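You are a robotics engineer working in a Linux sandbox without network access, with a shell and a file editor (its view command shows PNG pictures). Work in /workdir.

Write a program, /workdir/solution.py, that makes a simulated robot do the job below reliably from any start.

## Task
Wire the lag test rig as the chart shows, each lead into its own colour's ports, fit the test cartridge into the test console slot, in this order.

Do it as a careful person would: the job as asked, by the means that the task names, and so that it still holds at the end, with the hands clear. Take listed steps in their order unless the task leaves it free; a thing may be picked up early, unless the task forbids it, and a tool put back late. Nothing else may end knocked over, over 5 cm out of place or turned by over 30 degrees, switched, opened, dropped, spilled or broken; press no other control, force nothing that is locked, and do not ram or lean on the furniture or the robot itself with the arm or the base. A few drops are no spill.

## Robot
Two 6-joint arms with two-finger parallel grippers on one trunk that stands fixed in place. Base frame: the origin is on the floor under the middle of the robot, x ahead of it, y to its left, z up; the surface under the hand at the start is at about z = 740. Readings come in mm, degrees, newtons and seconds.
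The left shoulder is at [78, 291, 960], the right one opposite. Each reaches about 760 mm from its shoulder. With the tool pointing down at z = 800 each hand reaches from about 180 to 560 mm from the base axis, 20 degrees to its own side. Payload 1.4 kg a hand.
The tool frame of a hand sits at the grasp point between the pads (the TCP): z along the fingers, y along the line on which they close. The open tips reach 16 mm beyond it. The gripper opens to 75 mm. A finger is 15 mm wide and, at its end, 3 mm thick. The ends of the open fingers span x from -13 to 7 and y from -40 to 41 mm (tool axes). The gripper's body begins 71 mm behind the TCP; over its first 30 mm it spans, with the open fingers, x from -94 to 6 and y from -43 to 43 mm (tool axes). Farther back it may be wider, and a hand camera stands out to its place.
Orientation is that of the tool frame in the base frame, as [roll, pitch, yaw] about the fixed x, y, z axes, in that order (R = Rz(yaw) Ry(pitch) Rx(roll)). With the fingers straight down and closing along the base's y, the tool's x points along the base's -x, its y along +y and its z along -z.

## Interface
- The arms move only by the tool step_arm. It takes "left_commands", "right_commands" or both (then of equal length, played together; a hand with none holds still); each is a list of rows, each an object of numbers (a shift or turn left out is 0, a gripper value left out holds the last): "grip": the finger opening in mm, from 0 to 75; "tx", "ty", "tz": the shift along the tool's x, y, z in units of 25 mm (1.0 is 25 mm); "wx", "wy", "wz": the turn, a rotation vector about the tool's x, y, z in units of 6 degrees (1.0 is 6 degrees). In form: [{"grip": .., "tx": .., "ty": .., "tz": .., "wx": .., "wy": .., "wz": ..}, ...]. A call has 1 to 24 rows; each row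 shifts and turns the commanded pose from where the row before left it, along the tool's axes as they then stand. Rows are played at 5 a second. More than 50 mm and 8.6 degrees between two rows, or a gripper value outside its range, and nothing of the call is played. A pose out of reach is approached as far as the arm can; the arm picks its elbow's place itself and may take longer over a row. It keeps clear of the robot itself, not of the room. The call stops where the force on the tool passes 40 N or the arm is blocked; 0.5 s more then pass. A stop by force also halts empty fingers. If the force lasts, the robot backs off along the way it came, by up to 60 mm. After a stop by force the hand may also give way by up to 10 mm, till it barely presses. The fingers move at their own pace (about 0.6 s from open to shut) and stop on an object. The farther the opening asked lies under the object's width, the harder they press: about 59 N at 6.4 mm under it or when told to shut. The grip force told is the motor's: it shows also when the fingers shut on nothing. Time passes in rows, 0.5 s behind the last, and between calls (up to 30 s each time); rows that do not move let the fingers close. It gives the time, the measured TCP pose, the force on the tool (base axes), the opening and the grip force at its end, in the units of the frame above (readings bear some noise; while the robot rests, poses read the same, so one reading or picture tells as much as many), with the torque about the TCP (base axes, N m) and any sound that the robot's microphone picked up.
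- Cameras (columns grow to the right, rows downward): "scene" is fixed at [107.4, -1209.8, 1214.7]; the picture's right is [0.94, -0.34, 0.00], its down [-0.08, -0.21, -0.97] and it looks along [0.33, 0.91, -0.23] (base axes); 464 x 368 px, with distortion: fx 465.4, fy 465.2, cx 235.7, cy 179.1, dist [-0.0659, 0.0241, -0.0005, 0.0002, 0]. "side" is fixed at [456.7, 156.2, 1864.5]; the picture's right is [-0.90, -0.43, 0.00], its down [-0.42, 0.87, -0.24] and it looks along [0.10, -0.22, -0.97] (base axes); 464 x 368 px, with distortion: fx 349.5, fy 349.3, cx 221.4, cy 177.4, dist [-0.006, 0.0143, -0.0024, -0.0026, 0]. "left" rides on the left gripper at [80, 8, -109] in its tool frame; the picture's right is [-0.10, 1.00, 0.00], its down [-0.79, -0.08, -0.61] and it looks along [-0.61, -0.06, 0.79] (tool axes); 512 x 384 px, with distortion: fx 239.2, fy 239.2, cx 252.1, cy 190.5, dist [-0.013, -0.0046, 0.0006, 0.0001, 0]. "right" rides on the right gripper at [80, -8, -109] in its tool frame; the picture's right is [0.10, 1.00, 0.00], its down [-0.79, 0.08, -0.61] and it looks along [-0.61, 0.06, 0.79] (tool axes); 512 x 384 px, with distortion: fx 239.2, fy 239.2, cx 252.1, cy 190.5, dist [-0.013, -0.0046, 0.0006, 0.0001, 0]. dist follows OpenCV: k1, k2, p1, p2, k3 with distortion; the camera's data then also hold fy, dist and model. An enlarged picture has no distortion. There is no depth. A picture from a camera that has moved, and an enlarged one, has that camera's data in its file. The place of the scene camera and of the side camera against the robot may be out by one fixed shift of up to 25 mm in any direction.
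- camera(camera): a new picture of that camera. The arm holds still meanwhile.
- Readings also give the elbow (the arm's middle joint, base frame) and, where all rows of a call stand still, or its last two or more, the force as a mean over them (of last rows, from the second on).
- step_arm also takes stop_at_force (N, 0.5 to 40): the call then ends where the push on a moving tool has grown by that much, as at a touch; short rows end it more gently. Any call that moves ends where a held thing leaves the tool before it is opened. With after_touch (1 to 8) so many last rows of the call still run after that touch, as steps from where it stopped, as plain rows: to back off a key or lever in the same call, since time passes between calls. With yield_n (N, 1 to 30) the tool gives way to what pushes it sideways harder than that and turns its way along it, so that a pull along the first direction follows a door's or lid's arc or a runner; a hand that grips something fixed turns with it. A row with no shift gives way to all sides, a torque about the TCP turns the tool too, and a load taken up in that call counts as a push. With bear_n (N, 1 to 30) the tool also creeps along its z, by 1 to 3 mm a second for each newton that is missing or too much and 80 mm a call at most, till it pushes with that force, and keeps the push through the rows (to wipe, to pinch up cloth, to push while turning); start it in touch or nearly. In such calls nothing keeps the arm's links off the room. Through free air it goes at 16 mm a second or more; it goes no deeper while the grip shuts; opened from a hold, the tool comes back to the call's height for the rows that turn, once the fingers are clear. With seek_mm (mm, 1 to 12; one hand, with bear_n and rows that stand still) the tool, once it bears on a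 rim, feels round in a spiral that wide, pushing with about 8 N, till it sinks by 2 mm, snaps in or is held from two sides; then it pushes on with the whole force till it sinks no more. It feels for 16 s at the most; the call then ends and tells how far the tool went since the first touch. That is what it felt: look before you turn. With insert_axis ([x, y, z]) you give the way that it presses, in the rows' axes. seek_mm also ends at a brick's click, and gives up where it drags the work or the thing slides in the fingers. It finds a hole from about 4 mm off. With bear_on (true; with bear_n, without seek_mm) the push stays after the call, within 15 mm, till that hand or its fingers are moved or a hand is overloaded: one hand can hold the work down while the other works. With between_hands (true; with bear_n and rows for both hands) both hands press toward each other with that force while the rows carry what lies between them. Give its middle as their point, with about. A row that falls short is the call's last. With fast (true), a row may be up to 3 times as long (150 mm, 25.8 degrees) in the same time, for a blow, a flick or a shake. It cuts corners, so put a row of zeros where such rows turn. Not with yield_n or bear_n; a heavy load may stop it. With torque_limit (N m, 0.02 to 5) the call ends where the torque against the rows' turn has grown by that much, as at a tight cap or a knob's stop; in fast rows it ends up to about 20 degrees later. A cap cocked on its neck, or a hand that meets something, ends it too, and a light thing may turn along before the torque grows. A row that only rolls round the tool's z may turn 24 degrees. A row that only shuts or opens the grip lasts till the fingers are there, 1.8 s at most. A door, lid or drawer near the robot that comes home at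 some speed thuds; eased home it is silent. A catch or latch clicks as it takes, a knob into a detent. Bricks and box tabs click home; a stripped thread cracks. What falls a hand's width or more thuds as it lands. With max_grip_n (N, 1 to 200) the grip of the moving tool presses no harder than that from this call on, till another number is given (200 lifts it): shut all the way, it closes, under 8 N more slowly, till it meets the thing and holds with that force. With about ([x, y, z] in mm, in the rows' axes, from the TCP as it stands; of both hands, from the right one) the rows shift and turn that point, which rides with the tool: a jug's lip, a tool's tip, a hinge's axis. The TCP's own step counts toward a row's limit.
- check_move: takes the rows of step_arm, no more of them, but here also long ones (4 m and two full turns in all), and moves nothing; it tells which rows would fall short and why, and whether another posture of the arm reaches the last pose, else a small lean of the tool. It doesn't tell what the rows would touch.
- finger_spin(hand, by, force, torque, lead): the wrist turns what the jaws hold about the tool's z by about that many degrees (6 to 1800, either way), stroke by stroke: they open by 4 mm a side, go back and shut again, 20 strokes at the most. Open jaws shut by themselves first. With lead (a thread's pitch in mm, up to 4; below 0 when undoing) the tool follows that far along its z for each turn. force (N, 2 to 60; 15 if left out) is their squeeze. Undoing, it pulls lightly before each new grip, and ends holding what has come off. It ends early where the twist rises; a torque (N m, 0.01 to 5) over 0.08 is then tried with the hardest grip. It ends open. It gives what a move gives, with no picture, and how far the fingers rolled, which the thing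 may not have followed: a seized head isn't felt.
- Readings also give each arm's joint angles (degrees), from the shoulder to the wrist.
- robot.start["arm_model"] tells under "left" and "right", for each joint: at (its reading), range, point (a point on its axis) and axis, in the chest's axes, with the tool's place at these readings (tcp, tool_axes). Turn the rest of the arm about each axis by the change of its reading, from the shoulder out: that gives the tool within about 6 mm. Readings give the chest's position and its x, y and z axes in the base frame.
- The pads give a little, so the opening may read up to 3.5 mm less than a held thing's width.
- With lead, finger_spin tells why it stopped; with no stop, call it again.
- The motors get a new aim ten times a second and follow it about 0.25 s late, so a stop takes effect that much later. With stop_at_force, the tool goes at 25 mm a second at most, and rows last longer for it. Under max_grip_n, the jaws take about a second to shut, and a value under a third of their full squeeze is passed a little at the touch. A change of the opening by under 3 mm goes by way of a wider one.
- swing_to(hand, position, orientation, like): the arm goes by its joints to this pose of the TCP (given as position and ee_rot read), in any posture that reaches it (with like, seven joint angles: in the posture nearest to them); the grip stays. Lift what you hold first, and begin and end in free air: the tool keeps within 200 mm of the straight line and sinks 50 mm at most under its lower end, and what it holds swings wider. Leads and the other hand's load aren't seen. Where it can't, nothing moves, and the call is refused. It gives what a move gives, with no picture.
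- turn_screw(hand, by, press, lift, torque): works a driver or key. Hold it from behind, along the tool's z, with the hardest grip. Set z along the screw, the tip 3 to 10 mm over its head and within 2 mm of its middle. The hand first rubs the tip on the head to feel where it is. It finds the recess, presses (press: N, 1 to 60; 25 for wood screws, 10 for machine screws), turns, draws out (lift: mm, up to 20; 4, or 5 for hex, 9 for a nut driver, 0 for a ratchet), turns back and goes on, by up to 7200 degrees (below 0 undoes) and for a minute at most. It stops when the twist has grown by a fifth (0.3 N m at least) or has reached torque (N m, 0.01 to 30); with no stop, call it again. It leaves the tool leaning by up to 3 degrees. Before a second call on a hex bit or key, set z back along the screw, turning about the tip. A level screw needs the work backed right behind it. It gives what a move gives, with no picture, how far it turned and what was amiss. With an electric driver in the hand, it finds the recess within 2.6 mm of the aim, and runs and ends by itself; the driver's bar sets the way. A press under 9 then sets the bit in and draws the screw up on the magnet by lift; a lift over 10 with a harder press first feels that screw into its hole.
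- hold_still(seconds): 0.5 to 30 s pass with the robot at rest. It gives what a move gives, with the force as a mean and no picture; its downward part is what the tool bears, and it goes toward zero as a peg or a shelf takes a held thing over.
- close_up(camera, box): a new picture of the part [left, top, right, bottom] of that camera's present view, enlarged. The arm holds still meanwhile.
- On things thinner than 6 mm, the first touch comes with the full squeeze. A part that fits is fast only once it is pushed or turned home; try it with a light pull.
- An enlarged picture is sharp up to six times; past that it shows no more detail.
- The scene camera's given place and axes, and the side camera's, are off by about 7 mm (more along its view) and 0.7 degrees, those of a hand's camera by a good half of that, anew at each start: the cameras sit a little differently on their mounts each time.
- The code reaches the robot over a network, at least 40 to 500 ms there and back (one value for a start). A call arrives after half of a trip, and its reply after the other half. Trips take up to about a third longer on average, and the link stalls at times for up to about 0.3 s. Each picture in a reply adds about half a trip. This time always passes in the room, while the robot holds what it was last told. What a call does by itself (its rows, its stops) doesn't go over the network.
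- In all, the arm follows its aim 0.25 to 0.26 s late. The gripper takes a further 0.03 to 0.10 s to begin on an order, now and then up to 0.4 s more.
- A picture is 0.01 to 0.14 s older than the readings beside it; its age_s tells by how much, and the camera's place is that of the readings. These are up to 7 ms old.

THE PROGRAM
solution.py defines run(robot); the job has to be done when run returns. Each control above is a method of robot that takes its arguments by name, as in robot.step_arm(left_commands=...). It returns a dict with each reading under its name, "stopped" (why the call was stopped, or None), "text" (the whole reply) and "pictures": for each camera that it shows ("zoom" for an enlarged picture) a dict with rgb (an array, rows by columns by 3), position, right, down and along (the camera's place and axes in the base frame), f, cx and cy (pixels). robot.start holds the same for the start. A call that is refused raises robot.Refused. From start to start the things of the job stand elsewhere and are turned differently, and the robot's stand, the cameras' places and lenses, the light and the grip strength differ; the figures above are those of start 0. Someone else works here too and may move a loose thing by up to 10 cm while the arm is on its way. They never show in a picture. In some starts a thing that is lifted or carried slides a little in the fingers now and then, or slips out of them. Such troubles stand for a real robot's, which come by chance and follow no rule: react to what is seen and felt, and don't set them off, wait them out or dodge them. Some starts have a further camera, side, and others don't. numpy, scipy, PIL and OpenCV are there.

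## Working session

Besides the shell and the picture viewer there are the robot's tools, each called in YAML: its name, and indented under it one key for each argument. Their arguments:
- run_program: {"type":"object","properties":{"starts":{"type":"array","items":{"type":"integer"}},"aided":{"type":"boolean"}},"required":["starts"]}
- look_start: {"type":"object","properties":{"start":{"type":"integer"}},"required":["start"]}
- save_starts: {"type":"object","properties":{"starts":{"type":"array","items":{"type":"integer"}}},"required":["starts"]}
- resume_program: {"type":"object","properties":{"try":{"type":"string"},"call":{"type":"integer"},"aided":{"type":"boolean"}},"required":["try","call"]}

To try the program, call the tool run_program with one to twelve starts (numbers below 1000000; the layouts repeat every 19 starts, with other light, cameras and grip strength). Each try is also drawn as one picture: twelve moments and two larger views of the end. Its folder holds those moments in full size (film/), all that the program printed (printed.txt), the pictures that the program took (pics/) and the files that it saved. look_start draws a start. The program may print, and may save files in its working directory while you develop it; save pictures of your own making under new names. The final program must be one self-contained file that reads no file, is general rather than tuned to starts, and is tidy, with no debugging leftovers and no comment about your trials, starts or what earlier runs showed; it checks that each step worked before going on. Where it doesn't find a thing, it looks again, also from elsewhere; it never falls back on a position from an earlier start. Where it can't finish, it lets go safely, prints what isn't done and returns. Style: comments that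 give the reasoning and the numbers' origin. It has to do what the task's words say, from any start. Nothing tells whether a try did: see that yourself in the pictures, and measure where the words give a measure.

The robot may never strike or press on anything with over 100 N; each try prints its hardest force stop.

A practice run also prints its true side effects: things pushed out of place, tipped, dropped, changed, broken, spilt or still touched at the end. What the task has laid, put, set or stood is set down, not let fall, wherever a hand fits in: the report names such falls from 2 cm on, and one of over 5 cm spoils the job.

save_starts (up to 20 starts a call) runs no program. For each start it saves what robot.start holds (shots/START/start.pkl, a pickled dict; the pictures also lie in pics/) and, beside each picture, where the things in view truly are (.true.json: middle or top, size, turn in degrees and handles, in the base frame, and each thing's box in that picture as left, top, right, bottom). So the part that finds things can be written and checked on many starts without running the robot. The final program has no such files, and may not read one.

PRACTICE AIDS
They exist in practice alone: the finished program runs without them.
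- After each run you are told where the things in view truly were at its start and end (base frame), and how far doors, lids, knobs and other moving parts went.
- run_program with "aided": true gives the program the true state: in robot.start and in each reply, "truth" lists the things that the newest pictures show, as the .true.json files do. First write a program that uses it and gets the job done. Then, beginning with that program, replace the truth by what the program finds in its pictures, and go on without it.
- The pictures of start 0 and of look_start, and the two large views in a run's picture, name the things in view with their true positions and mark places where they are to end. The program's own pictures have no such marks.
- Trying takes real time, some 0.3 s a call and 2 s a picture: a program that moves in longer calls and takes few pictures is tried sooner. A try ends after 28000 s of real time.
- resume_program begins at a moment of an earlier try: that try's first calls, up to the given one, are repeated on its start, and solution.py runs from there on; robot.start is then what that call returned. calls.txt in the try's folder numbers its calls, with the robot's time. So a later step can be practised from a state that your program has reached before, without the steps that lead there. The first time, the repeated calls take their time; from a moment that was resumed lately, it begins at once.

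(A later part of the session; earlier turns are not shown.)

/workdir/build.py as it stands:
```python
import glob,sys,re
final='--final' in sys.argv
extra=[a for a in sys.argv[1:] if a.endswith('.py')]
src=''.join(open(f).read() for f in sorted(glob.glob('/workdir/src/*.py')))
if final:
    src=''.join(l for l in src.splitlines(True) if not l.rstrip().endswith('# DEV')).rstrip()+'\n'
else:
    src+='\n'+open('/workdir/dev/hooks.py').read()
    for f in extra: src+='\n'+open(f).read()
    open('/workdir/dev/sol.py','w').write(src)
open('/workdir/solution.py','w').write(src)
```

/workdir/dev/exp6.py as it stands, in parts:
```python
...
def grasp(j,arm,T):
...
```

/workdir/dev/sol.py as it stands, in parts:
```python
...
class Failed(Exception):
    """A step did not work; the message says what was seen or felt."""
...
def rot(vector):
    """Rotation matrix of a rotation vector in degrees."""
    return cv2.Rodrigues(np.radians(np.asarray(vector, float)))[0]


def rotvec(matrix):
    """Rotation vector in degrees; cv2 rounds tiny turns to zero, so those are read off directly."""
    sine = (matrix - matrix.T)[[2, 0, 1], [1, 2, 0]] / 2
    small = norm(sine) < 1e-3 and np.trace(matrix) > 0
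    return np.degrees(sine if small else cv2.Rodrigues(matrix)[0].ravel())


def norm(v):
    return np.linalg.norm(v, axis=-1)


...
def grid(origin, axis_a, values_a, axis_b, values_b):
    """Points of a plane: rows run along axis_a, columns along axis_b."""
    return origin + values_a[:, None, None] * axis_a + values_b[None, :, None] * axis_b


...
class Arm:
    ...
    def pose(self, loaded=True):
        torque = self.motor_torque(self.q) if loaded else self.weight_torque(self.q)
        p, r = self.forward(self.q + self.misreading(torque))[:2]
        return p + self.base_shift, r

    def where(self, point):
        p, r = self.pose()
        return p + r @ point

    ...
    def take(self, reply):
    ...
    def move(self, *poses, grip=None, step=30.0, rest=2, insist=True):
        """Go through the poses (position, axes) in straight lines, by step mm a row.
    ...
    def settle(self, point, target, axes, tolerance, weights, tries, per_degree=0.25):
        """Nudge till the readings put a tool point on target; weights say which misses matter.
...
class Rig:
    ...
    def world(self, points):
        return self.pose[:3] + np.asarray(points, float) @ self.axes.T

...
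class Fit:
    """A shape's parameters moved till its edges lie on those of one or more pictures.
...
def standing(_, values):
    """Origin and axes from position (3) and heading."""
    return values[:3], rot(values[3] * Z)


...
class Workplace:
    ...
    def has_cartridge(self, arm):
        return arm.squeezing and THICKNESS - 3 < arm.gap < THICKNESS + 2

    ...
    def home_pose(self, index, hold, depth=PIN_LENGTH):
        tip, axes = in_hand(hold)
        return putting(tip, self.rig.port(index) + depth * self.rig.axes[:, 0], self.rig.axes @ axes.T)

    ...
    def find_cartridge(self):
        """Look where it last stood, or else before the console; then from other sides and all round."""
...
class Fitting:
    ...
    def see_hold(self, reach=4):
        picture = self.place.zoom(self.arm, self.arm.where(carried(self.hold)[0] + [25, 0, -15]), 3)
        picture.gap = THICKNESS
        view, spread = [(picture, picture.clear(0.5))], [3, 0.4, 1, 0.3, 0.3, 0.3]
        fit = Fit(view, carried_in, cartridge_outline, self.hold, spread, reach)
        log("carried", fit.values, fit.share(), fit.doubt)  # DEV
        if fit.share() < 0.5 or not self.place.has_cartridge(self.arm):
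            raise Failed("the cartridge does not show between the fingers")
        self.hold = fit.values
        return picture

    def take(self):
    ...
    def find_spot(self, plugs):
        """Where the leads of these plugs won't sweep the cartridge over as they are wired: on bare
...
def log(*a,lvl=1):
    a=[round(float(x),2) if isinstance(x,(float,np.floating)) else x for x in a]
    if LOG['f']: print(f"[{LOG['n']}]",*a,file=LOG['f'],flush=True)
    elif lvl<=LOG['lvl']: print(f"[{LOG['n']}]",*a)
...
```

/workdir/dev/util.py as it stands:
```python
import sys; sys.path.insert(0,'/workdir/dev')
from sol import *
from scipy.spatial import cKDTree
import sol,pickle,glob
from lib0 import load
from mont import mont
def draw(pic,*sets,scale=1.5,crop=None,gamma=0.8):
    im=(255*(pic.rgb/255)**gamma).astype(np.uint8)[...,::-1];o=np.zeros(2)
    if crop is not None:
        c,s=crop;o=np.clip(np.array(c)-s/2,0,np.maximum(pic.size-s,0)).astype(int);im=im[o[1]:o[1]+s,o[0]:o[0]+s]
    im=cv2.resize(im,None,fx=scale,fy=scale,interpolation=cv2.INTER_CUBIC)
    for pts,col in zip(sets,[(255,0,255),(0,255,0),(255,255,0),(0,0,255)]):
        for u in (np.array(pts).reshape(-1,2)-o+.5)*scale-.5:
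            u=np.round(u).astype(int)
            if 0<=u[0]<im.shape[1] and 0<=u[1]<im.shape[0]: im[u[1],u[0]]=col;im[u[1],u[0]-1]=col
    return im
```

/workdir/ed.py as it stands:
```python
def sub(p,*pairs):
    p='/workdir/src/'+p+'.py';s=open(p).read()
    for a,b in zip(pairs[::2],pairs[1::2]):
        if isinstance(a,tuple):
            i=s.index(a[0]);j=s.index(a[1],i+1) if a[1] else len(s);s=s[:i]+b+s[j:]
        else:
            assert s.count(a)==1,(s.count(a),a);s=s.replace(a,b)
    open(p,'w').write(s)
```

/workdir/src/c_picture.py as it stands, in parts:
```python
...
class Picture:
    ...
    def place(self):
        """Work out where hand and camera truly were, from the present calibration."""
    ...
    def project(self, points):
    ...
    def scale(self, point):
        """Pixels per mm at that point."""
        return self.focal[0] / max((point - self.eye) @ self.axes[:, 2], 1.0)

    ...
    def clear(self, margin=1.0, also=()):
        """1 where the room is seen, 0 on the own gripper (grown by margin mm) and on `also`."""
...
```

```bash
cd /workdir && cat > /tmp/e.py <<'EOF'
import sys; sys.path.insert(0,'/workdir')
from ed import sub
sub('h_scene','BRIDGE * ','',
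'Plugs score 2.4, or from 1.5 up under other leads; bundles of cable score 1.6 at most.',
'Plugs score 2.4, or about 1.8 under other leads; bundles of cable seldom pass 1.6.')
sub('c_picture','BRIDGE = 1  # DEV\n','')
sub('n_grasp',
('''        # Heights are unsure, so what belongs''','''        self.others, self.colours = points[~own]'''),
'''        distance, back = cKDTree(self.line * [1, 1, 0.5]).query(points * [1, 1, 0.5])
        # A cable's height is unsure, so this end's is also told by its place in the first picture.
        view = scene.pictures[0]
        seen = cKDTree(view.project(self.line[52:])).query(view.project(points))[0] / view.scale(plug[:3])
        own = (colours == colour) & ((distance < np.where(back < 52, 7.5, 4)) | (seen < 4))
        own |= (back < 19) & (distance < 4.5)
''')
sub('p_wire',
'''    def lay_anew(self, end, index, grasp):
''','''    def carry(self, arm, p, r):
        """Take the held plug over to that pose, by stages; if the lead holds the hand back, return."""
        start, axes = arm.pose()
        way, turn = np.r_[p[:2], max(p[2], start[2])] - start, rotvec(r @ axes.T)
        for share in np.linspace(0, 1, int(norm(way) / 45) + 2)[1:]:
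            arm.move((start + share * way, rot(share * turn) @ axes), step=16, rest=1, insist=False)
            if norm((arm.q_command - arm.q)[3:5]) > 6:      # 5 N; a free lead bends the wrist by 1 to 4 degrees
                arm.move((start, axes), step=16, insist=False)
                raise Failed("the lead has caught on something")

    def lay_anew(self, end, index, grasp):
''',
'''        grasp.arm.move((np.r_[p[:2], grasp.arm.pose()[0][2]], r), (p + 13 * Z, r), step=14, rest=1)
''','''        self.carry(grasp.arm, p, r)
        grasp.arm.move((p + 13 * Z, r), step=14, rest=1)
''',
'''        before, axes = self.place.home_pose(index, hold, -18)
        arm.move((np.r_[before[:2], max(before[2], arm.pose()[0][2])], axes), step=20, rest=1)
''','''        self.carry(arm, *self.place.home_pose(index, hold, -18))
''',
'''        arm.settle(tip, hole + start, arm.pose()[1], 0.8, np.eye(3) - 0.85 * np.outer(swing, swing), 6)
''','''        if arm.settle(tip, hole + start, arm.pose()[1], 0.8, np.eye(3) - 0.85 * np.outer(swing, swing), 6) > 12:
            raise Failed("something keeps the plug from its port")
''')
sub('b_arm',
'''Below
        the chest the robot holds all of the hand off to x = 170.''','''The robot
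        holds all of the hand off to x = 170 below the chest, and to x = 112 before the shoulders.''',
'''np.all((x > 178) | (z > self.chest[2] - 85)))''','''
                and np.all(x > np.where(z < self.chest[2] - 85, 178, 128)))''',
'''(q < self.high - 6)) and \n''','''(q < self.high - 6))\n''')
sub('m_job',
'''from rig, cartridge and wired plugs but that port's."""''','''from rig, shelf post, cartridge and wired plugs but that port's."""''',
'''                  (rig.world(screen), 0)]
''','''                  (rig.world(screen), 0), (rig.world(post), 0)]
''',
'''        things = [(rig.world(grid(0 * X''','''        post = grid(100 * Y, X, np.arange(-390.0, -300, 20), Z, np.arange(0.0, 400, 20))    # at the bench's corner
        things = [(rig.world(grid(0 * X''',
'''        """Bring the camera that far from a point, as steeply over it as it gets; returns the tilt, or None.''',
'''        """Bring the camera that far from a point, as near that tilt as it gets; returns the tilt, or None.''',
'''        for tilt in range(tilt, 65, 4):
''','''        for tilt in sorted(range(2, 65, 4), key=lambda other: abs(other - tilt - 1)):
''')
sub('r_fit',
'''            # Crosswise the hand is 50 mm wider, toward the shelves past the bench's end.
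            merit[(bare < 16) | (x > -230) | (y < -70) | (y > 75 - 50 * crosswise)] = -99
''','''            # The hand's camera has to stay clear of the shelf post; crosswise it points right at it.
            merit[(bare < 16) | (x > -230) | (y < -70) | (y > (-16 if crosswise else 62))] = -99
''',
'''        if self.spot is None:
            self.place.find_cartridge()
            self.spot = self.find_spot(plugs)
        if self.spot is None:
            self.spot = self.place.cartridge
        else:
            self.take()
            self.set_down()

    def set_down(self):
        arm, (origin, axes) = self.arm, standing(None, self.spot)
''','''        if self.place.has_cartridge(self.arm):  # it did not get there, so it goes back
            return self.set_down(self.place.cartridge)
        self.place.find_cartridge()
        spot = self.find_spot(plugs)
        if spot is not None:
            self.take()
            self.set_down(spot)

    def set_down(self, spot):
        arm, (origin, axes) = self.arm, standing(None, spot)
''',
'self.spot[2:]','spot[2:]',
'''        self.spot = None                        # bare bench, where it waits during the wiring
''','')
sub('z_run','fitting.set_down)','fitting.set_down, place.cartridge)')
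EOF
python3 /tmp/e.py && python3 build.py && cat dev/t32.py; grep -h "aside\|cartridge \[" runs/023_*/log.txt | cut -c1-80 | paste - - - | cut -c1-200
```

```text
from state import *
import re
ims=[];seen=set()
for D in sorted(glob.glob('/workdir/runs/020_*'))+sorted(glob.glob('/workdir/runs/018_*')):
    d=D.split('/')[-1]
    if int(d[9:])%19 in seen: continue
    seen.add(int(d[9:])%19)
    m=re.search(r'\[(\d+)\] aside (\S+) (\S+)',open(D+'/log.txt').read())
    w,pics=state(d,[int(m[1])]);rig=w.rig;p=pics[0]
    pts=rig.world(grid(0*X,X,np.arange(20,-400,-2.),Y,np.arange(130,-230,-2.)))
    im=(255*(p.sample(p.project(pts))/255)**.7).astype(np.uint8)[...,::-1].copy()
    def box(x,y,c,a=8,b=43): cv2.rectangle(im,(int((130-y-a)/2),int((20-x-b)/2)),(int((130-y+a)/2),int((20-x+b)/2)),c)
    box(float(m[2]),float(m[3]),(0,0,255))
    def paint(_,b,l): im[10:][~b[::-1,::-1][:200,10:190]]//=3;im[10:][l[::-1,::-1][:200,10:190]]=(255,0,255)
    LOG['dbg']=paint
    if len(sys.argv)>1:
        F=Fitting(w.place);w.place.face=lambda *a,**k:0;w.place.zoom=lambda *a:p;c=re.search(r'cartridge \[(.*)\] (\S+) (0.[5-9])',open(D+'/log.txt').read());w.place.cartridge=np.r_[rig.world(np.array(c[1].split(),float)),float(c[2])];print(d[9:],end=' ');s=F.find_spot(sum(w.loose.values(),[]))
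        if s is not None: box(*rig.local(s[:3])[:2],(0,255,0),*((43,8) if s[3]<-45 else ()));print(F.arm.angles_for(*F.pose_for(*standing(None,s)),np.array([0,30,95,40,90,0.])).round())
    im[10,::4]=255;im[::4,65]=255;im[185,::4]=255;cv2.putText(im,d[9:]+'/%d'%(int(d[9:])%19),(2,205),0,.5,(0,255,255));ims.append(im)
ims+=[ims[0]*0]*(18-len(ims))
cv2.imwrite('/workdir/tmp/a.png',np.vstack([np.hstack(ims[k:k+6]) for k in (0,6,12)]))
[44] cartridge [-193.94   25.96    0.12] -7.06 0.92 0.98	[46] aside -282.0 62.0 [0.18 5.29]	[46] aside -316.0 24.0 [ 0.18  5.29 50.65]
[56] FAILED stand_aside left arm: stopped in row 17 (left hand): the force on th	[62] FAILED stand_aside left arm: stopped in row 20 (left hand): the force on th	[68] FAILED stand_aside left arm: stop
[74] FAILED stand_aside left arm: stopped in row 19 (left hand): the force on th	[44] cartridge [-152.06   50.85    0.05] -22.56 0.93 0.98	[46] aside -282.0 -18.0 [28.19  0.42]
[46] aside -316.0 24.0 [28.19  0.42]	[46] cartridge [-209.4   -56.85    0.05] 171.19 0.86 1.0	[48] aside -248.0 62.0 [ 0.37 70.6 ]
[48] aside -282.0 24.0 [ 0.37 70.6 ]	[44] cartridge [-128.41   25.18    0.02] -8.2 0.75 0.98	[46] aside -280.0 62.0 [20.79 71.24]
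[46] aside -314.0 24.0 [20.79 71.24]	[44] cartridge [-207.4    28.14   -0.07] -14.11 0.79 0.99	[46] aside -288.0 68.0 [ 1.92 40.07]
[46] aside -316.0 24.0 [ 1.92 40.07  3.13]	[44] cartridge [-86.04  61.51  -0.08] -3.34 0.85 0.99	[46] aside -268.0 62.0 [59.33 71.  ]
[46] aside -302.0 24.0 [59.33 71.  ]	[44] cartridge [-109.84   44.88   -0.06] -8.05 0.64 0.98	[46] aside -232.0 62.0 [43.1 49.5]
[46] aside -326.0 6.0 [43.1 49.5]	[44] cartridge [-84.13  30.57  -0.09] -8.28 0.76 0.98	[46] aside -266.0 62.0 [25.48 70.96]
[46] aside -300.0 24.0 [25.48 70.96]	[44] cartridge [-137.58   52.75    0.02] 17.03 0.73 0.99	[46] aside -230.0 74.0 [41.76 20.6 ]
[46] aside -304.0 24.0 [41.76 20.6 ]	[44] cartridge [-195.     28.46   -0.03] -2.09 0.92 0.99	[46] aside -278.0 62.0 [0.49 2.01]
[46] aside -316.0 12.0 [ 0.49  2.01 47.51]	[58] FAILED stand_aside left arm: stopped in row 9 (left hand): the force on the	[64] FAILED stand_aside left arm: stopped in row 21 (left hand): the force o
[70] FAILED stand_aside left arm: stopped in row 20 (left hand): the force on th	[76] FAILED stand_aside left arm: stopped in row 20 (left hand): the force on th	[44] cartridge [-175.8     4.75    0.0
[46] aside -282.0 62.0 [ 0.4  71.28]	[46] aside -316.0 24.0 [ 0.4  71.28 48.54]	[44] cartridge [-88.21  15.57  -0.12] 12.11 0.76 0.98
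[46] aside -282.0 62.0 [12.74 71.28]	[46] aside -316.0 24.0 [12.74 71.28]	
```

```bash
cd /workdir && cat > /tmp/e.py <<'EOF'
import sys; sys.path.insert(0,'/workdir')
from ed import sub
sub('r_fit',
'''        view, spread = [(picture, picture.clear(0.5))], [3, 0.4, 1, 0.3, 0.3, 0.3]
        fit = Fit(view, carried_in, cartridge_outline, self.hold, spread, reach)
''','''        view = [(picture, picture.clear(0.5))]
        fit = Fit(view, carried_in, cartridge_outline, self.hold, [3, 0.4, 1, 0.3, 0.3, 0.3], reach)
        if fit.share() < 0.6:                   # it may have slid or turned in the fingers
            fit = max([fit] + [Fit(view, carried_in, cartridge_outline, self.hold + [x, 0, z, 0, 0, 0],
                                   [3, 0.4, 3, 0.5, 3, 0.5], 4) for x in (-6, 0, 6) for z in (-6, 0)], key=Fit.share)
''')
EOF
python3 /tmp/e.py && python3 build.py && cd dev && python3 t32.py 1 2>&1 | grep -v "^\[ *-\?[0-9]*\. " | cut -c1-100 | paste - - | cut -c1-140; grep -h "carried" ../runs/02[03]_*/log.txt | awk -F']' '{print $3}' | awk '{print $1}' | sort -n | head -5
```

```text
22 Traceback (most recent call last):	  File "/workdir/dev/t32.py", line 17, in <module>
    F=Fitting(w.place);w.place.face=lambda *a,**k:0;w.place.zoom=lambda *a:p;c=re.search(r'cartridge	                                       
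  File "/workdir/dev/sol.py", line 2029, in find_spot	    if self.arm.reaches(*self.pose_for(*standing(None, spot))):
       ~~~~~~~~~~~~~~~~^^^^^^^^^^^^^^^^^^^^^^^^^^^^^^^^^^^^^^^	  File "/workdir/dev/sol.py", line 259, in reaches
    and np.all(x > np.where(z < self.chest[2] - 85, 178, 128)))	                                ^^^^^^^^^^
AttributeError: 'Arm' object has no attribute 'chest'	
0.45
0.61
0.62
0.63
0.67
```

View /workdir/tmp/a.png

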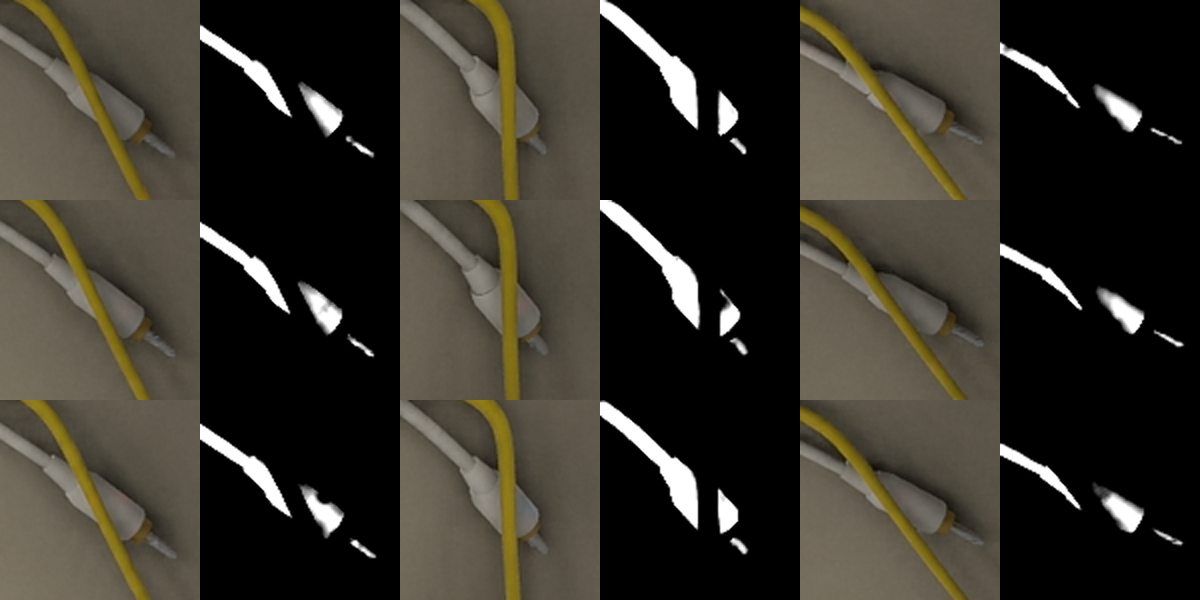

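```bash
cd /workdir/dev && echo 'Arm.chest=np.array([0,0,960.])' >> state.py && python3 t32.py 1 2>&1 | grep -v "^\[ *-\?[0-9]*\. " | cut -c1-100 | paste - - | cut -c1-140; grep -H -B3 -A4 "carried.*\] 0.45" ../runs/02[03]_*/log.txt | cut -c9-170
```

```text
22 [0] aside -282.0 -22.0 [27.06  0.25]	[0] aside -310.0 -16.0 [27.06  0.25  1.14]
23 [0] aside -232.0 62.0 [ 0.52 53.51]	[0] aside -316.0 -16.0 [ 0.52 53.51]
27 [0] aside -288.0 62.0 [ 1.36 33.27]	[0] aside -322.0 -16.0 [ 1.36 33.27 -6.48]
28 [0] aside -280.0 62.0 [42.57 69.67]	[0] aside -314.0 -16.0 [42.57 69.67]
29 [0] aside -282.0 62.0 [34.98 71.28]	[0] aside -316.0 -18.0 [34.98 71.28 33.98]
30 [0] aside -282.0 62.0 [45.4  71.28]	[0] aside -316.0 -16.0 [45.4  71.28]
33 [0] aside -282.0 62.0 [58.09 71.28]	[0] aside -316.0 -16.0 [58.09 71.28 50.4 ]
35 [0] aside -248.0 60.0 [26.87 70.56]	[0] aside -304.0 -16.0 [26.87 70.56]
37 [0] aside -282.0 60.0 [0.52 4.22]	[0] aside -316.0 -16.0 [ 0.52  4.22 43.25]
38 [0] aside -282.0 62.0 [29.69 71.28]	[0] aside -316.0 -16.0 [29.69 71.28 32.93]
39 [0] aside -282.0 62.0 [ 0.42 71.28]	[0] aside -318.0 -16.0 [ 0.42 71.28 38.81]
44 [0] aside -282.0 60.0 [12.   71.24]	[0] aside -316.0 -18.0 [12.   71.24]
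2 [0] aside -282.0 62.0 [0.23 5.32]	[0] aside -316.0 -16.0 [ 0.23  5.32 43.98]
24 [0] aside -252.0 62.0 [ 0.42 70.68]	[0] aside -298.0 -16.0 [ 0.42 70.68]
26 [0] aside -282.0 60.0 [22.27 71.24]	[0] aside -316.0 -18.0 [22.27 71.24]
31 [0] aside -252.0 60.0 [59.21 70.64]	[0] aside -298.0 -16.0 [59.21 70.64]
32 [0] aside -238.0 62.0 [43.61 46.85]	[0] aside -322.0 -70.0 [43.61 46.85]
36 [0] aside -242.0 62.0 [39.97 18.3 ]	[0] aside -306.0 -16.0 [39.97 18.3 ]
020_start38/log.txt-[534] standing [0.34 0.04 0.14 0.15] 0.91
020_start38/log.txt-[535]   settle [ 0.01  0.44 -0.32] [-0.18  0.31 -0.07]
020_start38/log.txt-[537] took 15.0 [ 0.56  0.   -1.17 -0.    0.18 -0.  ]
020_start38/log.txt:[539] carried [-0.66 -0.18 -0.97  0.02  0.22  0.04] 0.45 [0.33 0.2  0.84 0.19 0.26 0.25]
020_start38/log.txt-[539] FAILED fit the cartridge does not show between the fingers
020_start38/log.txt-[541] CKPT
020_start38/log.txt-[541] enter 13.5
020_start38/log.txt-[544] carried [-0.99 -0.01 -0.65  0.23  0.16  0.15] 0.89 [0.31 0.15 0.8  0.14 0.23 0.16]
```

View /workdir/tmp/a.png

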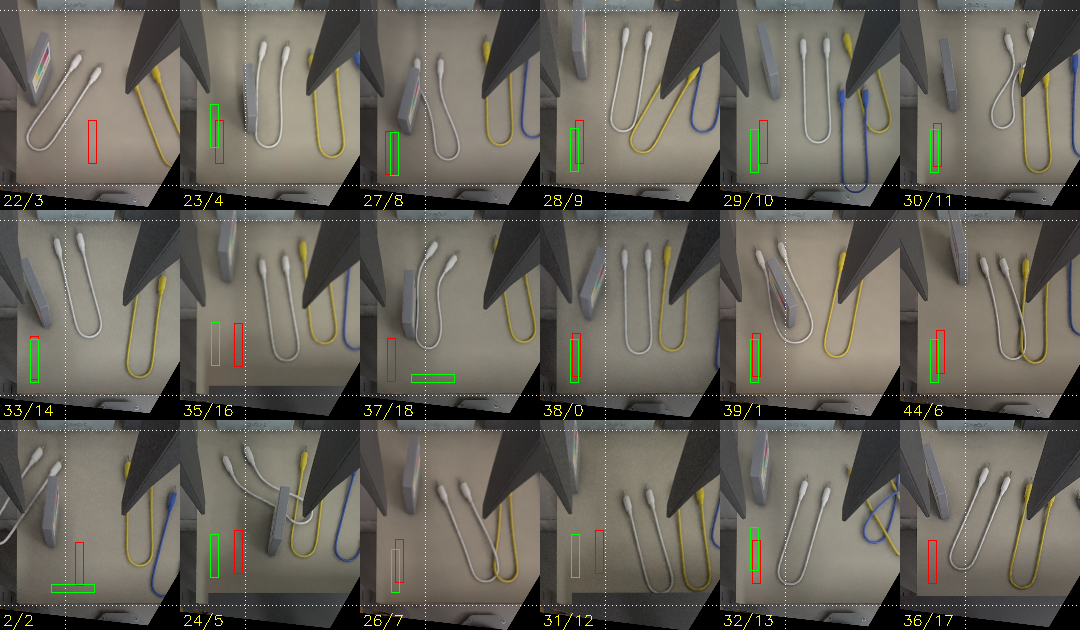

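```bash
cd /workdir && cat > /tmp/e.py <<'EOF'
import sys; sys.path.insert(0,'/workdir')
from ed import sub
sub('r_fit',
('''        if fit.share() < 0.6:                   # it may''','''        self.hold = fit.values
        return picture'''),
'''        if fit.share() < 0.6:                   # the light is poor, or it has slid or turned in the fingers
            slid = max((Fit(view, carried_in, cartridge_outline, self.hold + [x, 0, z, 0, 0, 0], [3, 0.4, 3, 0.5, 3, 0.5], 4)
                        for x in (-6, 0, 6) for z in (-6, 0)), key=Fit.share)
            fit = slid if slid.share() > fit.share() + 0.15 else fit
        log("carried", fit.values, fit.share(), fit.doubt)  # DEV
        if fit.share() < 0.3 or not self.place.has_cartridge(self.arm):
            raise Failed("the cartridge does not show between the fingers")
'''
)
EOF
python3 /tmp/e.py && python3 build.py
```

```text
(no output)
```

run_program:
  starts: [40,56,54,50,59,75,42,47,48,49,52,53]

```text
start 40: the program ran to its end; ended at 1303 s after 664 calls; force stops 0; side effects: none; picture: runs/024_start40/film.png
truly, at the start (base frame, mm): yellow lead middle [367.0, 194.0, 743.0]; yellow plug middle [479.0, 217.0, 746.0], turned -90.0 degrees; yellow plug middle [479.0, 171.0, 746.0], turned -90.0 degrees; white lead middle [403.0, 440.0, 738.0]; white plug middle [508.0, 393.0, 746.0], turned -126.0 degrees; white plug middle [480.0, 356.0, 746.0], turned -127.0 degrees; green lead middle [329.0, 43.0, 743.0]; green plug middle [443.0, 33.0, 746.0], turned -106.0 degrees; green plug middle [430.0, -11.0, 746.0], turned -106.0 degrees; blue lead middle [305.0, 133.0, 743.0]; blue plug middle [419.0, 130.0, 746.0], turned -103.0 degrees; blue plug middle [409.0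, 85.0, 746.0], turned -103.0 degrees; red lead middle [357.0, -122.0, 744.0]; red plug middle [454.0, -65.0, 746.0], turned -71.0 degrees; red plug middle [469.0, -108.0, 746.0], turned -71.0 degrees; black lead middle [411.0, -368.0, 743.0]
truly, at the end (base frame, mm): yellow lead middle [443.0, 258.0, 756.0]; yellow plug middle [548.0, 338.0, 770.0], turned -90.0 degrees; yellow plug middle [548.0, 203.0, 770.0], turned -90.0 degrees; white lead middle [440.0, 240.0, 756.0]; white plug middle [548.0, 302.0, 770.0], turned -90.0 degrees; white plug middle [548.0, 169.0, 770.0], turned -90.0 degrees; green lead middle [442.0, 41.0, 755.0]; green plug middle [548.0, 119.0, 770.0], turned -90.0 degrees; green plug middle [548.0, -19.0, 770.0], turned -90.0 degrees; blue lead middle [442.0, 27.0, 758.0]; blue plug middle [548.0, 85.0, 770.0], turned -90.0 degrees; blue plug middle [548.0, -53.0, 770.0], turned -90.0 degrees; red lead middle [470.0, -56.0, 763.0]; red plug middle [548.0, 51.0, 770.0], turned -89.0 degrees; red plug middle [548.0, -87.0, 770.0], turned 90.0 degrees; black lead middle [466.0, -155.0, 759.0]
All leads are wired and the cartridge is fitted.

start 56: the program ran to its end; ended at 1309 s after 850 calls; force stops 0; side effects: none; picture: runs/024_start56/film.png
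truly, at the start (base frame, mm): yellow lead middle [394.0, 154.0, 743.0]; yellow plug middle [500.0, 197.0, 746.0], turned -79.0 degrees; yellow plug middle [508.0, 152.0, 746.0], turned -79.0 degrees; white lead middle [383.0, 333.0, 743.0]; white plug middle [500.0, 323.0, 746.0], turned -124.0 degrees; white plug middle [474.0, 286.0, 746.0], turned -124.0 degrees; green lead middle [357.0, -3.0, 744.0]; green plug middle [466.0, 8.0, 746.0], turned -97.0 degrees; green plug middle [472.0, -34.0, 746.0], turned -96.0 degrees; blue lead middle [361.0, 52.0, 744.0]; blue plug middle [474.0, 100.0, 746.0], turned -75.0 degrees; blue plug middle [463.0, 62.0, 746.0], turned -66.0 degrees; red lead middle [314.0, -128.0, 743.0]; red plug middle [415.0, -75.0, 746.0], turned -74.0 degrees; red plug middle [428.0, -119.0, 746.0], turned -74.0 degrees; black lead middle [387.0, -323.0, 743.0]
truly, at the end (base frame, mm): yellow lead middle [453.0, 261.0, 759.0]; yellow plug middle [548.0, 203.0, 770.0], turned -90.0 degrees; yellow plug middle [548.0, 338.0, 770.0], turned -90.0 degrees; white lead middle [442.0, 222.0, 756.0]; white plug middle [548.0, 302.0, 770.0], turned -90.0 degrees; white plug middle [548.0, 169.0, 770.0], turned -90.0 degrees; green lead middle [441.0, 53.0, 756.0]; green plug middle [548.0, 119.0, 770.0], turned -90.0 degrees; green plug middle [548.0, -19.0, 770.0], turned -89.0 degrees; blue lead middle [440.0, 15.0, 756.0]; blue plug middle [548.0, 85.0, 770.0], turned -90.0 degrees; blue plug middle [547.0, -53.0, 770.0], turned -90.0 degrees; red lead middle [441.0, -18.0, 756.0]; red plug middle [548.0, 51.0, 770.0], turned -90.0 degrees; red plug middle [548.0, -87.0, 770.0], turned -90.0 degrees; black lead middle [441.0, -219.0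, 756.0]
next_plug: the fingers have shut beside the green lead, or on more than it
next_plug: the fingers have shut beside the green lead, or on more than it
next_plug: the fingers have shut beside the green lead, or on more than it
next_plug: the fingers have shut beside the green lead, or on more than it
next_plug: the fingers have shut beside the green lead, or on more than it
All leads are wired and the cartridge is fitted.

start 54: the program ran to its end; ended at 1663 s after 1005 calls; force stops 0; side effects: none; picture: runs/024_start54/film.png
truly, at the start (base frame, mm): yellow lead middle [341.0, 240.0, 743.0]; yellow plug middle [450.0, 276.0, 746.0], turned -83.0 degrees; yellow plug middle [455.0, 230.0, 746.0], turned -83.0 degrees; white lead middle [307.0, 316.0, 743.0]; white plug middle [414.0, 356.0, 746.0], turned -81.0 degrees; white plug middle [421.0, 310.0, 746.0], turned -81.0 degrees; green lead middle [256.0, 15.0, 743.0]; green plug middle [358.0, 67.0, 746.0], turned -74.0 degrees; green plug middle [371.0, 20.0, 746.0], turned -76.0 degrees; blue lead middle [330.0, 167.0, 743.0]; blue plug middle [443.0, 183.0, 746.0], turned -93.0 degrees; blue plug middle [441.0, 137.0, 746.0], turned -93.0 degrees; red lead middle [346.0, 71.0, 743.0]; red plug middle [459.0, 55.0, 746.0], turned -110.0 degrees; red plug middle [444.0, 12.0, 746.0], turned -110.0 degrees; black lead middle [281.0, -234.0, 743.0]
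truly, at the end (base frame, mm): yellow lead middle [351.0, 280.0, 749.0]; yellow plug middle [396.0, 375.0, 746.0], turned -83.0 degrees; yellow plug middle [498.0, 253.0, 770.0], turned -90.0 degrees; white lead middle [390.0, 285.0, 756.0]; white plug middle [498.0, 352.0, 770.0], turned -90.0 degrees; white plug middle [498.0, 219.0, 770.0], turned -90.0 degrees; green lead middle [391.0, 95.0, 757.0]; green plug middle [498.0, 169.0, 770.0], turned -89.0 degrees; green plug middle [498.0, 31.0, 770.0], turned -90.0 degrees; blue lead middle [391.0, 68.0, 755.0]; blue plug middle [498.0, 135.0, 770.0], turned -90.0 degrees; blue plug middle [498.0, -3.0, 770.0], turned -91.0 degrees; red lead middle [390.0, 33.0, 758.0]; red plug middle [498.0, 101.0, 770.0], turned -90.0 degrees; red plug middle [498.0, -37.0, 770.0], turned -90.0 degrees; black lead middle [390.0, -166.0, 757.0]
Not done: the yellow plug in port 1 from the left; the cartridge in its slot

start 50: the program ran to its end; ended at 1040 s after 679 calls; force stops 0; side effects: none; picture: runs/024_start50/film.png
truly, at the start (base frame, mm): yellow lead middle [268.0, 214.0, 743.0]; yellow plug middle [377.0, 250.0, 746.0], turned -83.0 degrees; yellow plug middle [382.0, 205.0, 746.0], turned -83.0 degrees; white lead middle [259.0, 296.0, 743.0]; white plug middle [362.0, 347.0, 746.0], turned -75.0 degrees; white plug middle [373.0, 302.0, 746.0], turned -75.0 degrees; green lead middle [268.0, 95.0, 743.0]; green plug middle [381.0, 79.0, 746.0], turned -110.0 degrees; green plug middle [365.0, 35.0, 746.0], turned -110.0 degrees; blue lead middle [348.0, 143.0, 743.0]; blue plug middle [462.0, 140.0, 746.0], turned -103.0 degrees; blue plug middle [452.0, 95.0, 746.0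], turned -103.0 degrees; red lead middle [284.0, -9.0, 743.0]; red plug middle [397.0, -28.0, 746.0], turned -111.0 degrees; red plug middle [380.0, -71.0, 746.0], turned -111.0 degrees; black lead middle [357.0, -341.0, 743.0]
truly, at the end (base frame, mm): yellow lead middle [392.0, 308.0, 755.0]; yellow plug middle [498.0, 388.0, 770.0], turned -90.0 degrees; yellow plug middle [497.0, 253.0, 770.0], turned -90.0 degrees; white lead middle [391.0, 290.0, 756.0]; white plug middle [497.0, 352.0, 770.0], turned -90.0 degrees; white plug middle [498.0, 219.0, 770.0], turned -90.0 degrees; green lead middle [391.0, 89.0, 757.0]; green plug middle [498.0, 169.0, 770.0], turned -89.0 degrees; green plug middle [498.0, 31.0, 770.0], turned -90.0 degrees; blue lead middle [392.0, 73.0, 756.0]; blue plug middle [498.0, 135.0, 770.0], turned -90.0 degrees; blue plug middle [498.0, -3.0, 770.0], turned -91.0 degrees; red lead middle [390.0, 33.0, 759.0]; red plug middle [498.0, 101.0, 770.0], turned -90.0 degrees; red plug middle [498.0, -37.0, 770.0], turned -90.0 degrees; black lead middle [389.0, -154.0, 757.0]
All leads are wired and the cartridge is fitted.

start 59: the program ran to its end; ended at 1224 s after 670 calls; force stops 0; side effects: none; picture: runs/024_start59/film.png
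truly, at the start (base frame, mm): yellow lead middle [367.0, 194.0, 743.0]; yellow plug middle [479.0, 217.0, 746.0], turned -90.0 degrees; yellow plug middle [479.0, 171.0, 746.0], turned -90.0 degrees; white lead middle [403.0, 440.0, 738.0]; white plug middle [508.0, 393.0, 746.0], turned -126.0 degrees; white plug middle [480.0, 356.0, 746.0], turned -127.0 degrees; green lead middle [329.0, 43.0, 743.0]; green plug middle [443.0, 33.0, 746.0], turned -106.0 degrees; green plug middle [430.0, -11.0, 746.0], turned -106.0 degrees; blue lead middle [305.0, 133.0, 743.0]; blue plug middle [419.0, 130.0, 746.0], turned -103.0 degrees; blue plug middle [409.0, 85.0, 746.0], turned -103.0 degrees; red lead middle [357.0, -122.0, 744.0]; red plug middle [454.0, -65.0, 746.0], turned -71.0 degrees; red plug middle [469.0, -108.0, 746.0], turned -71.0 degrees; black lead middle [411.0, -368.0, 743.0]
truly, at the end (base frame, mm): yellow lead middle [442.0, 259.0, 756.0]; yellow plug middle [548.0, 338.0, 770.0], turned -90.0 degrees; yellow plug middle [547.0, 203.0, 770.0], turned -90.0 degrees; white lead middle [440.0, 241.0, 756.0]; white plug middle [548.0, 302.0, 769.0], turned -90.0 degrees; white plug middle [548.0, 169.0, 770.0], turned -90.0 degrees; green lead middle [442.0, 41.0, 755.0]; green plug middle [547.0, 119.0, 770.0], turned -90.0 degrees; green plug middle [548.0, -19.0, 770.0], turned -90.0 degrees; blue lead middle [442.0, 27.0, 757.0]; blue plug middle [548.0, 85.0, 770.0], turned -90.0 degrees; blue plug middle [548.0, -53.0, 770.0], turned -90.0 degrees; red lead middle [469.0, -62.0, 763.0]; red plug middle [548.0, 51.0, 770.0], turned -90.0 degrees; red plug middle [547.0, -88.0, 770.0], turned -85.0 degrees; black lead middle [439.0, -207.0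, 754.0]
stand_aside: the cartridge does not stand where it was put
next_plug: the purple plug no longer shows where it lay
All leads are wired and the cartridge is fitted.

start 75: the program ran to its end; ended at 1388 s after 857 calls; force stops 1, the hardest at 40 N; side effects: none; picture: runs/024_start75/film.png
truly, at the start (base frame, mm): yellow lead middle [394.0, 154.0, 743.0]; yellow plug middle [500.0, 197.0, 746.0], turned -79.0 degrees; yellow plug middle [508.0, 152.0, 746.0], turned -79.0 degrees; white lead middle [383.0, 333.0, 743.0]; white plug middle [500.0, 323.0, 746.0], turned -124.0 degrees; white plug middle [474.0, 286.0, 746.0], turned -124.0 degrees; green lead middle [357.0, -3.0, 744.0]; green plug middle [466.0, 8.0, 746.0], turned -97.0 degrees; green plug middle [472.0, -34.0, 746.0], turned -96.0 degrees; blue lead middle [361.0, 52.0, 744.0]; blue plug middle [474.0, 100.0, 746.0], turned -75.0 degrees; blue plug middle [463.0, 62.0, 746.0], turned -66.0 degrees; red lead middle [314.0, -128.0, 743.0]; red plug middle [415.0, -75.0, 746.0], turned -74.0 degrees; red plug middle [428.0, -119.0, 746.0], turned -74.0 degrees; black lead middle [387.0, -323.0, 743.0]
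truly, at the end (base frame, mm): yellow lead middle [454.0, 265.0, 758.0]; yellow plug middle [548.0, 203.0, 770.0], turned -90.0 degrees; yellow plug middle [548.0, 338.0, 770.0], turned -90.0 degrees; white lead middle [442.0, 223.0, 756.0]; white plug middle [548.0, 302.0, 770.0], turned -90.0 degrees; white plug middle [548.0, 169.0, 770.0], turned -90.0 degrees; green lead middle [441.0, 44.0, 756.0]; green plug middle [548.0, 119.0, 770.0], turned -90.0 degrees; green plug middle [547.0, -19.0, 770.0], turned -89.0 degrees; blue lead middle [442.0, 27.0, 757.0]; blue plug middle [548.0, 85.0, 770.0], turned -90.0 degrees; blue plug middle [548.0, -53.0, 770.0], turned -90.0 degrees; red lead middle [441.0, -14.0, 758.0]; red plug middle [548.0, 51.0, 770.0], turned -90.0 degrees; red plug middle [548.0, -87.0, 770.0], turned -91.0 degrees; black lead middle [439.0, -207.0, 755.0]
next_plug: the fingers have shut beside the green lead, or on more than it
next_plug: right arm: stopped in row 1 (right hand): the force on the tool passed its limit at 40 N (the readings are from after the stop); the commanded pose is now the measured one
next_plug: the fingers have shut beside the green lead, or on more than it
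next_plug: another lead has come up with the plug
All leads are wired and the cartridge is fitted.

start 42: the program ran to its end; ended at 944 s after 566 calls; force stops 0; side effects: none; picture: runs/024_start42/film.png
truly, at the start (base frame, mm): yellow lead middle [345.0, 174.0, 743.0]; yellow plug middle [454.0, 208.0, 746.0], turned -85.0 degrees; yellow plug middle [458.0, 162.0, 746.0], turned -85.0 degrees; white lead middle [364.0, 293.0, 743.0]; white plug middle [480.0, 304.0, 746.0], turned -102.0 degrees; white plug middle [471.0, 259.0, 746.0], turned -102.0 degrees; green lead middle [355.0, -45.0, 744.0]; green plug middle [465.0, 8.0, 746.0], turned -69.0 degrees; green plug middle [463.0, -45.0, 746.0], turned -75.0 degrees; blue lead middle [367.0, 60.0, 743.0]; blue plug middle [464.0, 120.0, 746.0], turned -69.0 degrees; blue plug middle [480.0, 77.0, 746.0], turned -69.0 degrees; red lead middle [303.0, -114.0, 743.0]; red plug middle [396.0, -47.0, 746.0], turned -71.0 degrees; red plug middle [419.0, -99.0, 746.0], turned -69.0 degrees; black lead middle [403.0, -374.0, 743.0]
truly, at the end (base frame, mm): yellow lead middle [441.0, 263.0, 756.0]; yellow plug middle [548.0, 338.0, 770.0], turned -89.0 degrees; yellow plug middle [548.0, 203.0, 770.0], turned -89.0 degrees; white lead middle [442.0, 245.0, 755.0]; white plug middle [548.0, 302.0, 770.0], turned -90.0 degrees; white plug middle [548.0, 169.0, 770.0], turned -90.0 degrees; green lead middle [441.0, 43.0, 757.0]; green plug middle [548.0, 119.0, 770.0], turned -90.0 degrees; green plug middle [548.0, -19.0, 770.0], turned -90.0 degrees; blue lead middle [442.0, 27.0, 755.0]; blue plug middle [548.0, 85.0, 770.0], turned -90.0 degrees; blue plug middle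 [548.0, -53.0, 770.0], turned -90.0 degrees; red lead middle [441.0, -16.0, 757.0]; red plug middle [548.0, 51.0, 770.0], turned -90.0 degrees; red plug middle [548.0, -87.0, 770.0], turned -90.0 degrees; black lead middle [440.0, -197.0, 756.0]
next_plug: the black plug no longer shows where it lay
All leads are wired and the cartridge is fitted.

start 47: the program ran to its end; ended at 1219 s after 731 calls; force stops 0; side effects: none; picture: runs/024_start47/film.png
truly, at the start (base frame, mm): yellow lead middle [347.0, 239.0, 743.0]; yellow plug middle [456.0, 204.0, 746.0], turned -120.0 degrees; yellow plug middle [433.0, 164.0, 746.0], turned -120.0 degrees; white lead middle [395.0, 294.0, 743.0]; white plug middle [509.0, 299.0, 746.0], turned -99.0 degrees; white plug middle [502.0, 253.0, 746.0], turned -99.0 degrees; green lead middle [325.0, -26.0, 744.0]; green plug middle [429.0, 28.0, 746.0], turned -71.0 degrees; green plug middle [435.0, -15.0, 746.0], turned -75.0 degrees; blue lead middle [393.0, 135.0, 743.0]; blue plug middle [507.0, 136.0, 746.0], turned -101.0 degrees; blue plug middle [498.0, 91.0, 746.0], turned -101.0 degrees; red lead middle [388.0, -63.0, 743.0]; red plug middle [503.0, -59.0, 746.0], turned -95.0 degrees; red plug middle [495.0, -104.0, 746.0], turned -101.0 degrees; black lead middle [302.0, -328.0, 743.0]
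truly, at the end (base frame, mm): yellow lead middle [441.0, 259.0, 757.0]; yellow plug middle [548.0, 338.0, 770.0], turned -90.0 degrees; yellow plug middle [548.0, 203.0, 770.0], turned -90.0 degrees; white lead middle [441.0, 243.0, 756.0]; white plug middle [548.0, 302.0, 769.0], turned -90.0 degrees; white plug middle [548.0, 169.0, 770.0], turned -90.0 degrees; green lead middle [441.0, 52.0, 755.0]; green plug middle [548.0, 119.0, 770.0], turned -90.0 degrees; green plug middle [548.0, -19.0, 770.0], turned -89.0 degrees; blue lead middle [440.0, 16.0, 757.0]; blue plug middle [548.0, 85.0, 770.0], turned -90.0 degrees; blue plug middle [548.0, -53.0, 770.0], turned -90.0 degrees; red lead middle [441.0, -17.0, 756.0]; red plug middle [548.0, 51.0, 770.0], turned -90.0 degrees; red plug middle [548.0, -87.0, 770.0], turned -90.0 degrees; black lead middle [439.0, -203.0, 756.0]
All leads are wired and the cartridge is fitted.

start 48: the program ran to its end; ended at 1229 s after 647 calls; force stops 0; side effects: none; picture: runs/024_start48/film.png
truly, at the start (base frame, mm): yellow lead middle [392.0, 116.0, 743.0]; yellow plug middle [495.0, 166.0, 746.0], turned -76.0 degrees; yellow plug middle [507.0, 121.0, 746.0], turned -76.0 degrees; white lead middle [373.0, 225.0, 743.0]; white plug middle [484.0, 253.0, 746.0], turned -88.0 degrees; white plug middle [486.0, 207.0, 746.0], turned -88.0 degrees; green lead middle [332.0, -35.0, 743.0]; green plug middle [444.0, -9.0, 746.0], turned -88.0 degrees; green plug middle [445.0, -55.0, 746.0], turned -88.0 degrees; blue lead middle [274.0, 151.0, 743.0]; blue plug middle [386.0, 177.0, 746.0], turned -88.0 degrees; blue plug middle [387.0, 130.0, 746.0], turned -90.0 degrees; red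 lead middle [359.0, -168.0, 743.0]; red plug middle [467.0, -129.0, 746.0], turned -82.0 degrees; red plug middle [474.0, -174.0, 746.0], turned -82.0 degrees; black lead middle [395.0, -426.0, 743.0]
truly, at the end (base frame, mm): yellow lead middle [442.0, 208.0, 757.0]; yellow plug middle [548.0, 288.0, 770.0], turned -90.0 degrees; yellow plug middle [548.0, 153.0, 770.0], turned -90.0 degrees; white lead middle [441.0, 191.0, 756.0]; white plug middle [547.0, 252.0, 770.0], turned -90.0 degrees; white plug middle [548.0, 119.0, 770.0], turned -90.0 degrees; green lead middle [441.0, 0.0, 756.0]; green plug middle [548.0, 69.0, 770.0], turned -90.0 degrees; green plug middle [548.0, -69.0, 770.0], turned -90.0 degrees; blue lead middle [441.0, -38.0, 757.0]; blue plug middle [548.0, 35.0, 770.0], turned -90.0 degrees; blue plug middle [548.0, -103.0, 770.0], turned -90.0 degrees; red lead middle [441.0, -67.0, 756.0]; red plug middle [548.0, 1.0, 770.0], turned -90.0 degrees; red plug middle [548.0, -137.0, 770.0], turned -90.0 degrees; black lead middle [438.0, -258.0, 756.0]
All leads are wired and the cartridge is fitted.

start 49: the program ran to its end; ended at 1138 s after 772 calls; force stops 0; side effects: none; picture: runs/024_start49/film.png
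truly, at the start (base frame, mm): yellow lead middle [315.0, 249.0, 743.0]; yellow plug middle [426.0, 278.0, 746.0], turned -87.0 degrees; yellow plug middle [429.0, 232.0, 746.0], turned -87.0 degrees; white lead middle [400.0, 300.0, 743.0]; white plug middle [496.0, 306.0, 746.0], turned -74.0 degrees; white plug middle [508.0, 261.0, 746.0], turned -74.0 degrees; green lead middle [274.0, 85.0, 743.0]; green plug middle [388.0, 90.0, 746.0], turned -99.0 degrees; green plug middle [381.0, 44.0, 746.0], turned -99.0 degrees; blue lead middle [344.0, 152.0, 743.0]; blue plug middle [457.0, 175.0, 746.0], turned -90.0 degrees; blue plug middle [456.0, 129.0, 746.0], turned -90.0 degrees; red lead middle [383.0, -97.0, 743.0]; red plug middle [477.0, -32.0, 746.0], turned -67.0 degrees; red plug middle [495.0, -74.0, 746.0], turned -67.0 degrees; black lead middle [359.0, -290.0, 743.0]
truly, at the end (base frame, mm): yellow lead middle [441.0, 324.0, 756.0]; yellow plug middle [548.0, 388.0, 770.0], turned -90.0 degrees; yellow plug middle [548.0, 253.0, 770.0], turned -89.0 degrees; white lead middle [450.0, 310.0, 755.0]; white plug middle [548.0, 352.0, 770.0], turned -90.0 degrees; white plug middle [548.0, 219.0, 770.0], turned -91.0 degrees; green lead middle [444.0, 90.0, 755.0]; green plug middle [548.0, 169.0, 770.0], turned -89.0 degrees; green plug middle [548.0, 31.0, 770.0], turned -90.0 degrees; blue lead middle [441.0, 70.0, 757.0]; blue plug middle [548.0, 135.0, 770.0], turned -90.0 degrees; blue plug middle [548.0, -3.0, 770.0], turned -90.0 degrees; red lead middle [440.0, 31.0, 756.0]; red plug middle [547.0, 101.0, 770.0], turned -89.0 degrees; red plug middle [548.0, -37.0, 770.0], turned -90.0 degrees; black lead middle [439.0, -160.0, 755.0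]
next_plug: the fingers have shut beside the purple lead, or on more than it
All leads are wired and the cartridge is fitted.

start 52: the program ran to its end; ended at 1145 s after 762 calls; force stops 0; side effects: none; picture: runs/024_start52/film.png
truly, at the start (base frame, mm): yellow lead middle [326.0, 186.0, 743.0]; yellow plug middle [440.0, 195.0, 746.0], turned -97.0 degrees; yellow plug middle [434.0, 149.0, 746.0], turned -97.0 degrees; white lead middle [404.0, 306.0, 743.0]; white plug middle [507.0, 355.0, 746.0], turned -76.0 degrees; white plug middle [518.0, 310.0, 746.0], turned -76.0 degrees; green lead middle [320.0, 7.0, 743.0]; green plug middle [429.0, -3.0, 746.0], turned -105.0 degrees; green plug middle [430.0, -26.0, 746.0], turned -99.0 degrees; blue lead middle [378.0, 66.0, 743.0]; blue plug middle [489.0, 100.0, 746.0], turned -84.0 degrees; blue plug middle [491.0, 55.0, 746.0], turned -87.0 degrees; red lead middle [281.0, -121.0, 743.0]; red plug middle [385.0, -75.0, 746.0], turned -76.0 degrees; red plug middle [396.0, -120.0, 746.0], turned -77.0 degrees; black lead middle [404.0, -324.0, 743.0]
truly, at the end (base frame, mm): yellow lead middle [441.0, 265.0, 757.0]; yellow plug middle [548.0, 338.0, 770.0], turned -90.0 degrees; yellow plug middle [548.0, 203.0, 770.0], turned -90.0 degrees; white lead middle [441.0, 248.0, 755.0]; white plug middle [548.0, 302.0, 770.0], turned -90.0 degrees; white plug middle [547.0, 169.0, 770.0], turned -90.0 degrees; green lead middle [441.0, 40.0, 757.0]; green plug middle [548.0, 119.0, 770.0], turned -90.0 degrees; green plug middle [548.0, -19.0, 770.0], turned -90.0 degrees; blue lead middle [444.0, 22.0, 757.0]; blue plug middle [548.0, 85.0, 770.0], turned -91.0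 degrees; blue plug middle [548.0, -53.0, 770.0], turned -91.0 degrees; red lead middle [440.0, -16.0, 758.0]; red plug middle [547.0, 51.0, 770.0], turned -90.0 degrees; red plug middle [548.0, -87.0, 770.0], turned -91.0 degrees; black lead middle [439.0, -205.0, 756.0]
All leads are wired and the cartridge is fitted.

start 53: the program ran to its end; ended at 1071 s after 694 calls; force stops 1, the hardest at 40 N; side effects: none; picture: runs/024_start53/film.png
truly, at the start (base frame, mm): yellow lead middle [364.0, 214.0, 743.0]; yellow plug middle [473.0, 250.0, 746.0], turned -83.0 degrees; yellow plug middle [478.0, 204.0, 746.0], turned -83.0 degrees; white lead middle [385.0, 340.0, 743.0]; white plug middle [498.0, 355.0, 746.0], turned -94.0 degrees; white plug middle [495.0, 309.0, 746.0], turned -94.0 degrees; green lead middle [315.0, 45.0, 744.0]; green plug middle [421.0, 89.0, 746.0], turned -85.0 degrees; green plug middle [431.0, 33.0, 746.0], turned -80.0 degrees; blue lead middle [373.0, 145.0, 743.0]; blue plug middle [484.0, 172.0, 746.0], turned -88.0 degrees; blue plug middle [485.0, 126.0, 746.0], turned -88.0 degrees; red lead middle [395.0, 79.0, 743.0]; red plug middle [511.0, 79.0, 746.0], turned -104.0 degrees; red plug middle [498.0, 35.0, 746.0], turned -97.0 degrees; black lead middle [242.0, -293.0, 742.0]
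truly, at the end (base frame, mm): yellow lead middle [442.0, 309.0, 758.0]; yellow plug middle [548.0, 388.0, 770.0], turned -90.0 degrees; yellow plug middle [548.0, 253.0, 770.0], turned -90.0 degrees; white lead middle [441.0, 292.0, 756.0]; white plug middle [547.0, 352.0, 770.0], turned -91.0 degrees; white plug middle [548.0, 219.0, 770.0], turned -90.0 degrees; green lead middle [443.0, 86.0, 758.0]; green plug middle [548.0, 169.0, 770.0], turned -90.0 degrees; green plug middle [548.0, 31.0, 770.0], turned -91.0 degrees; blue lead middle [443.0, 67.0, 755.0]; blue plug middle [548.0, 135.0, 770.0], turned -91.0 degrees; blue plug middle [548.0, -3.0, 770.0], turned -90.0 degrees; red lead middle [446.0, 52.0, 757.0]; red plug middle [547.0, 101.0, 770.0], turned -90.0 degrees; red plug middle [548.0, -37.0, 770.0], turned -90.0 degrees; black lead middle [443.0, -158.0, 767.0]
next_plug: right arm: stopped in row 4 (right hand): the force on the tool passed its limit at 40 N (the readings are from after the stop); the commanded pose is now the measured one
All leads are wired and the cartridge is fitted.
```

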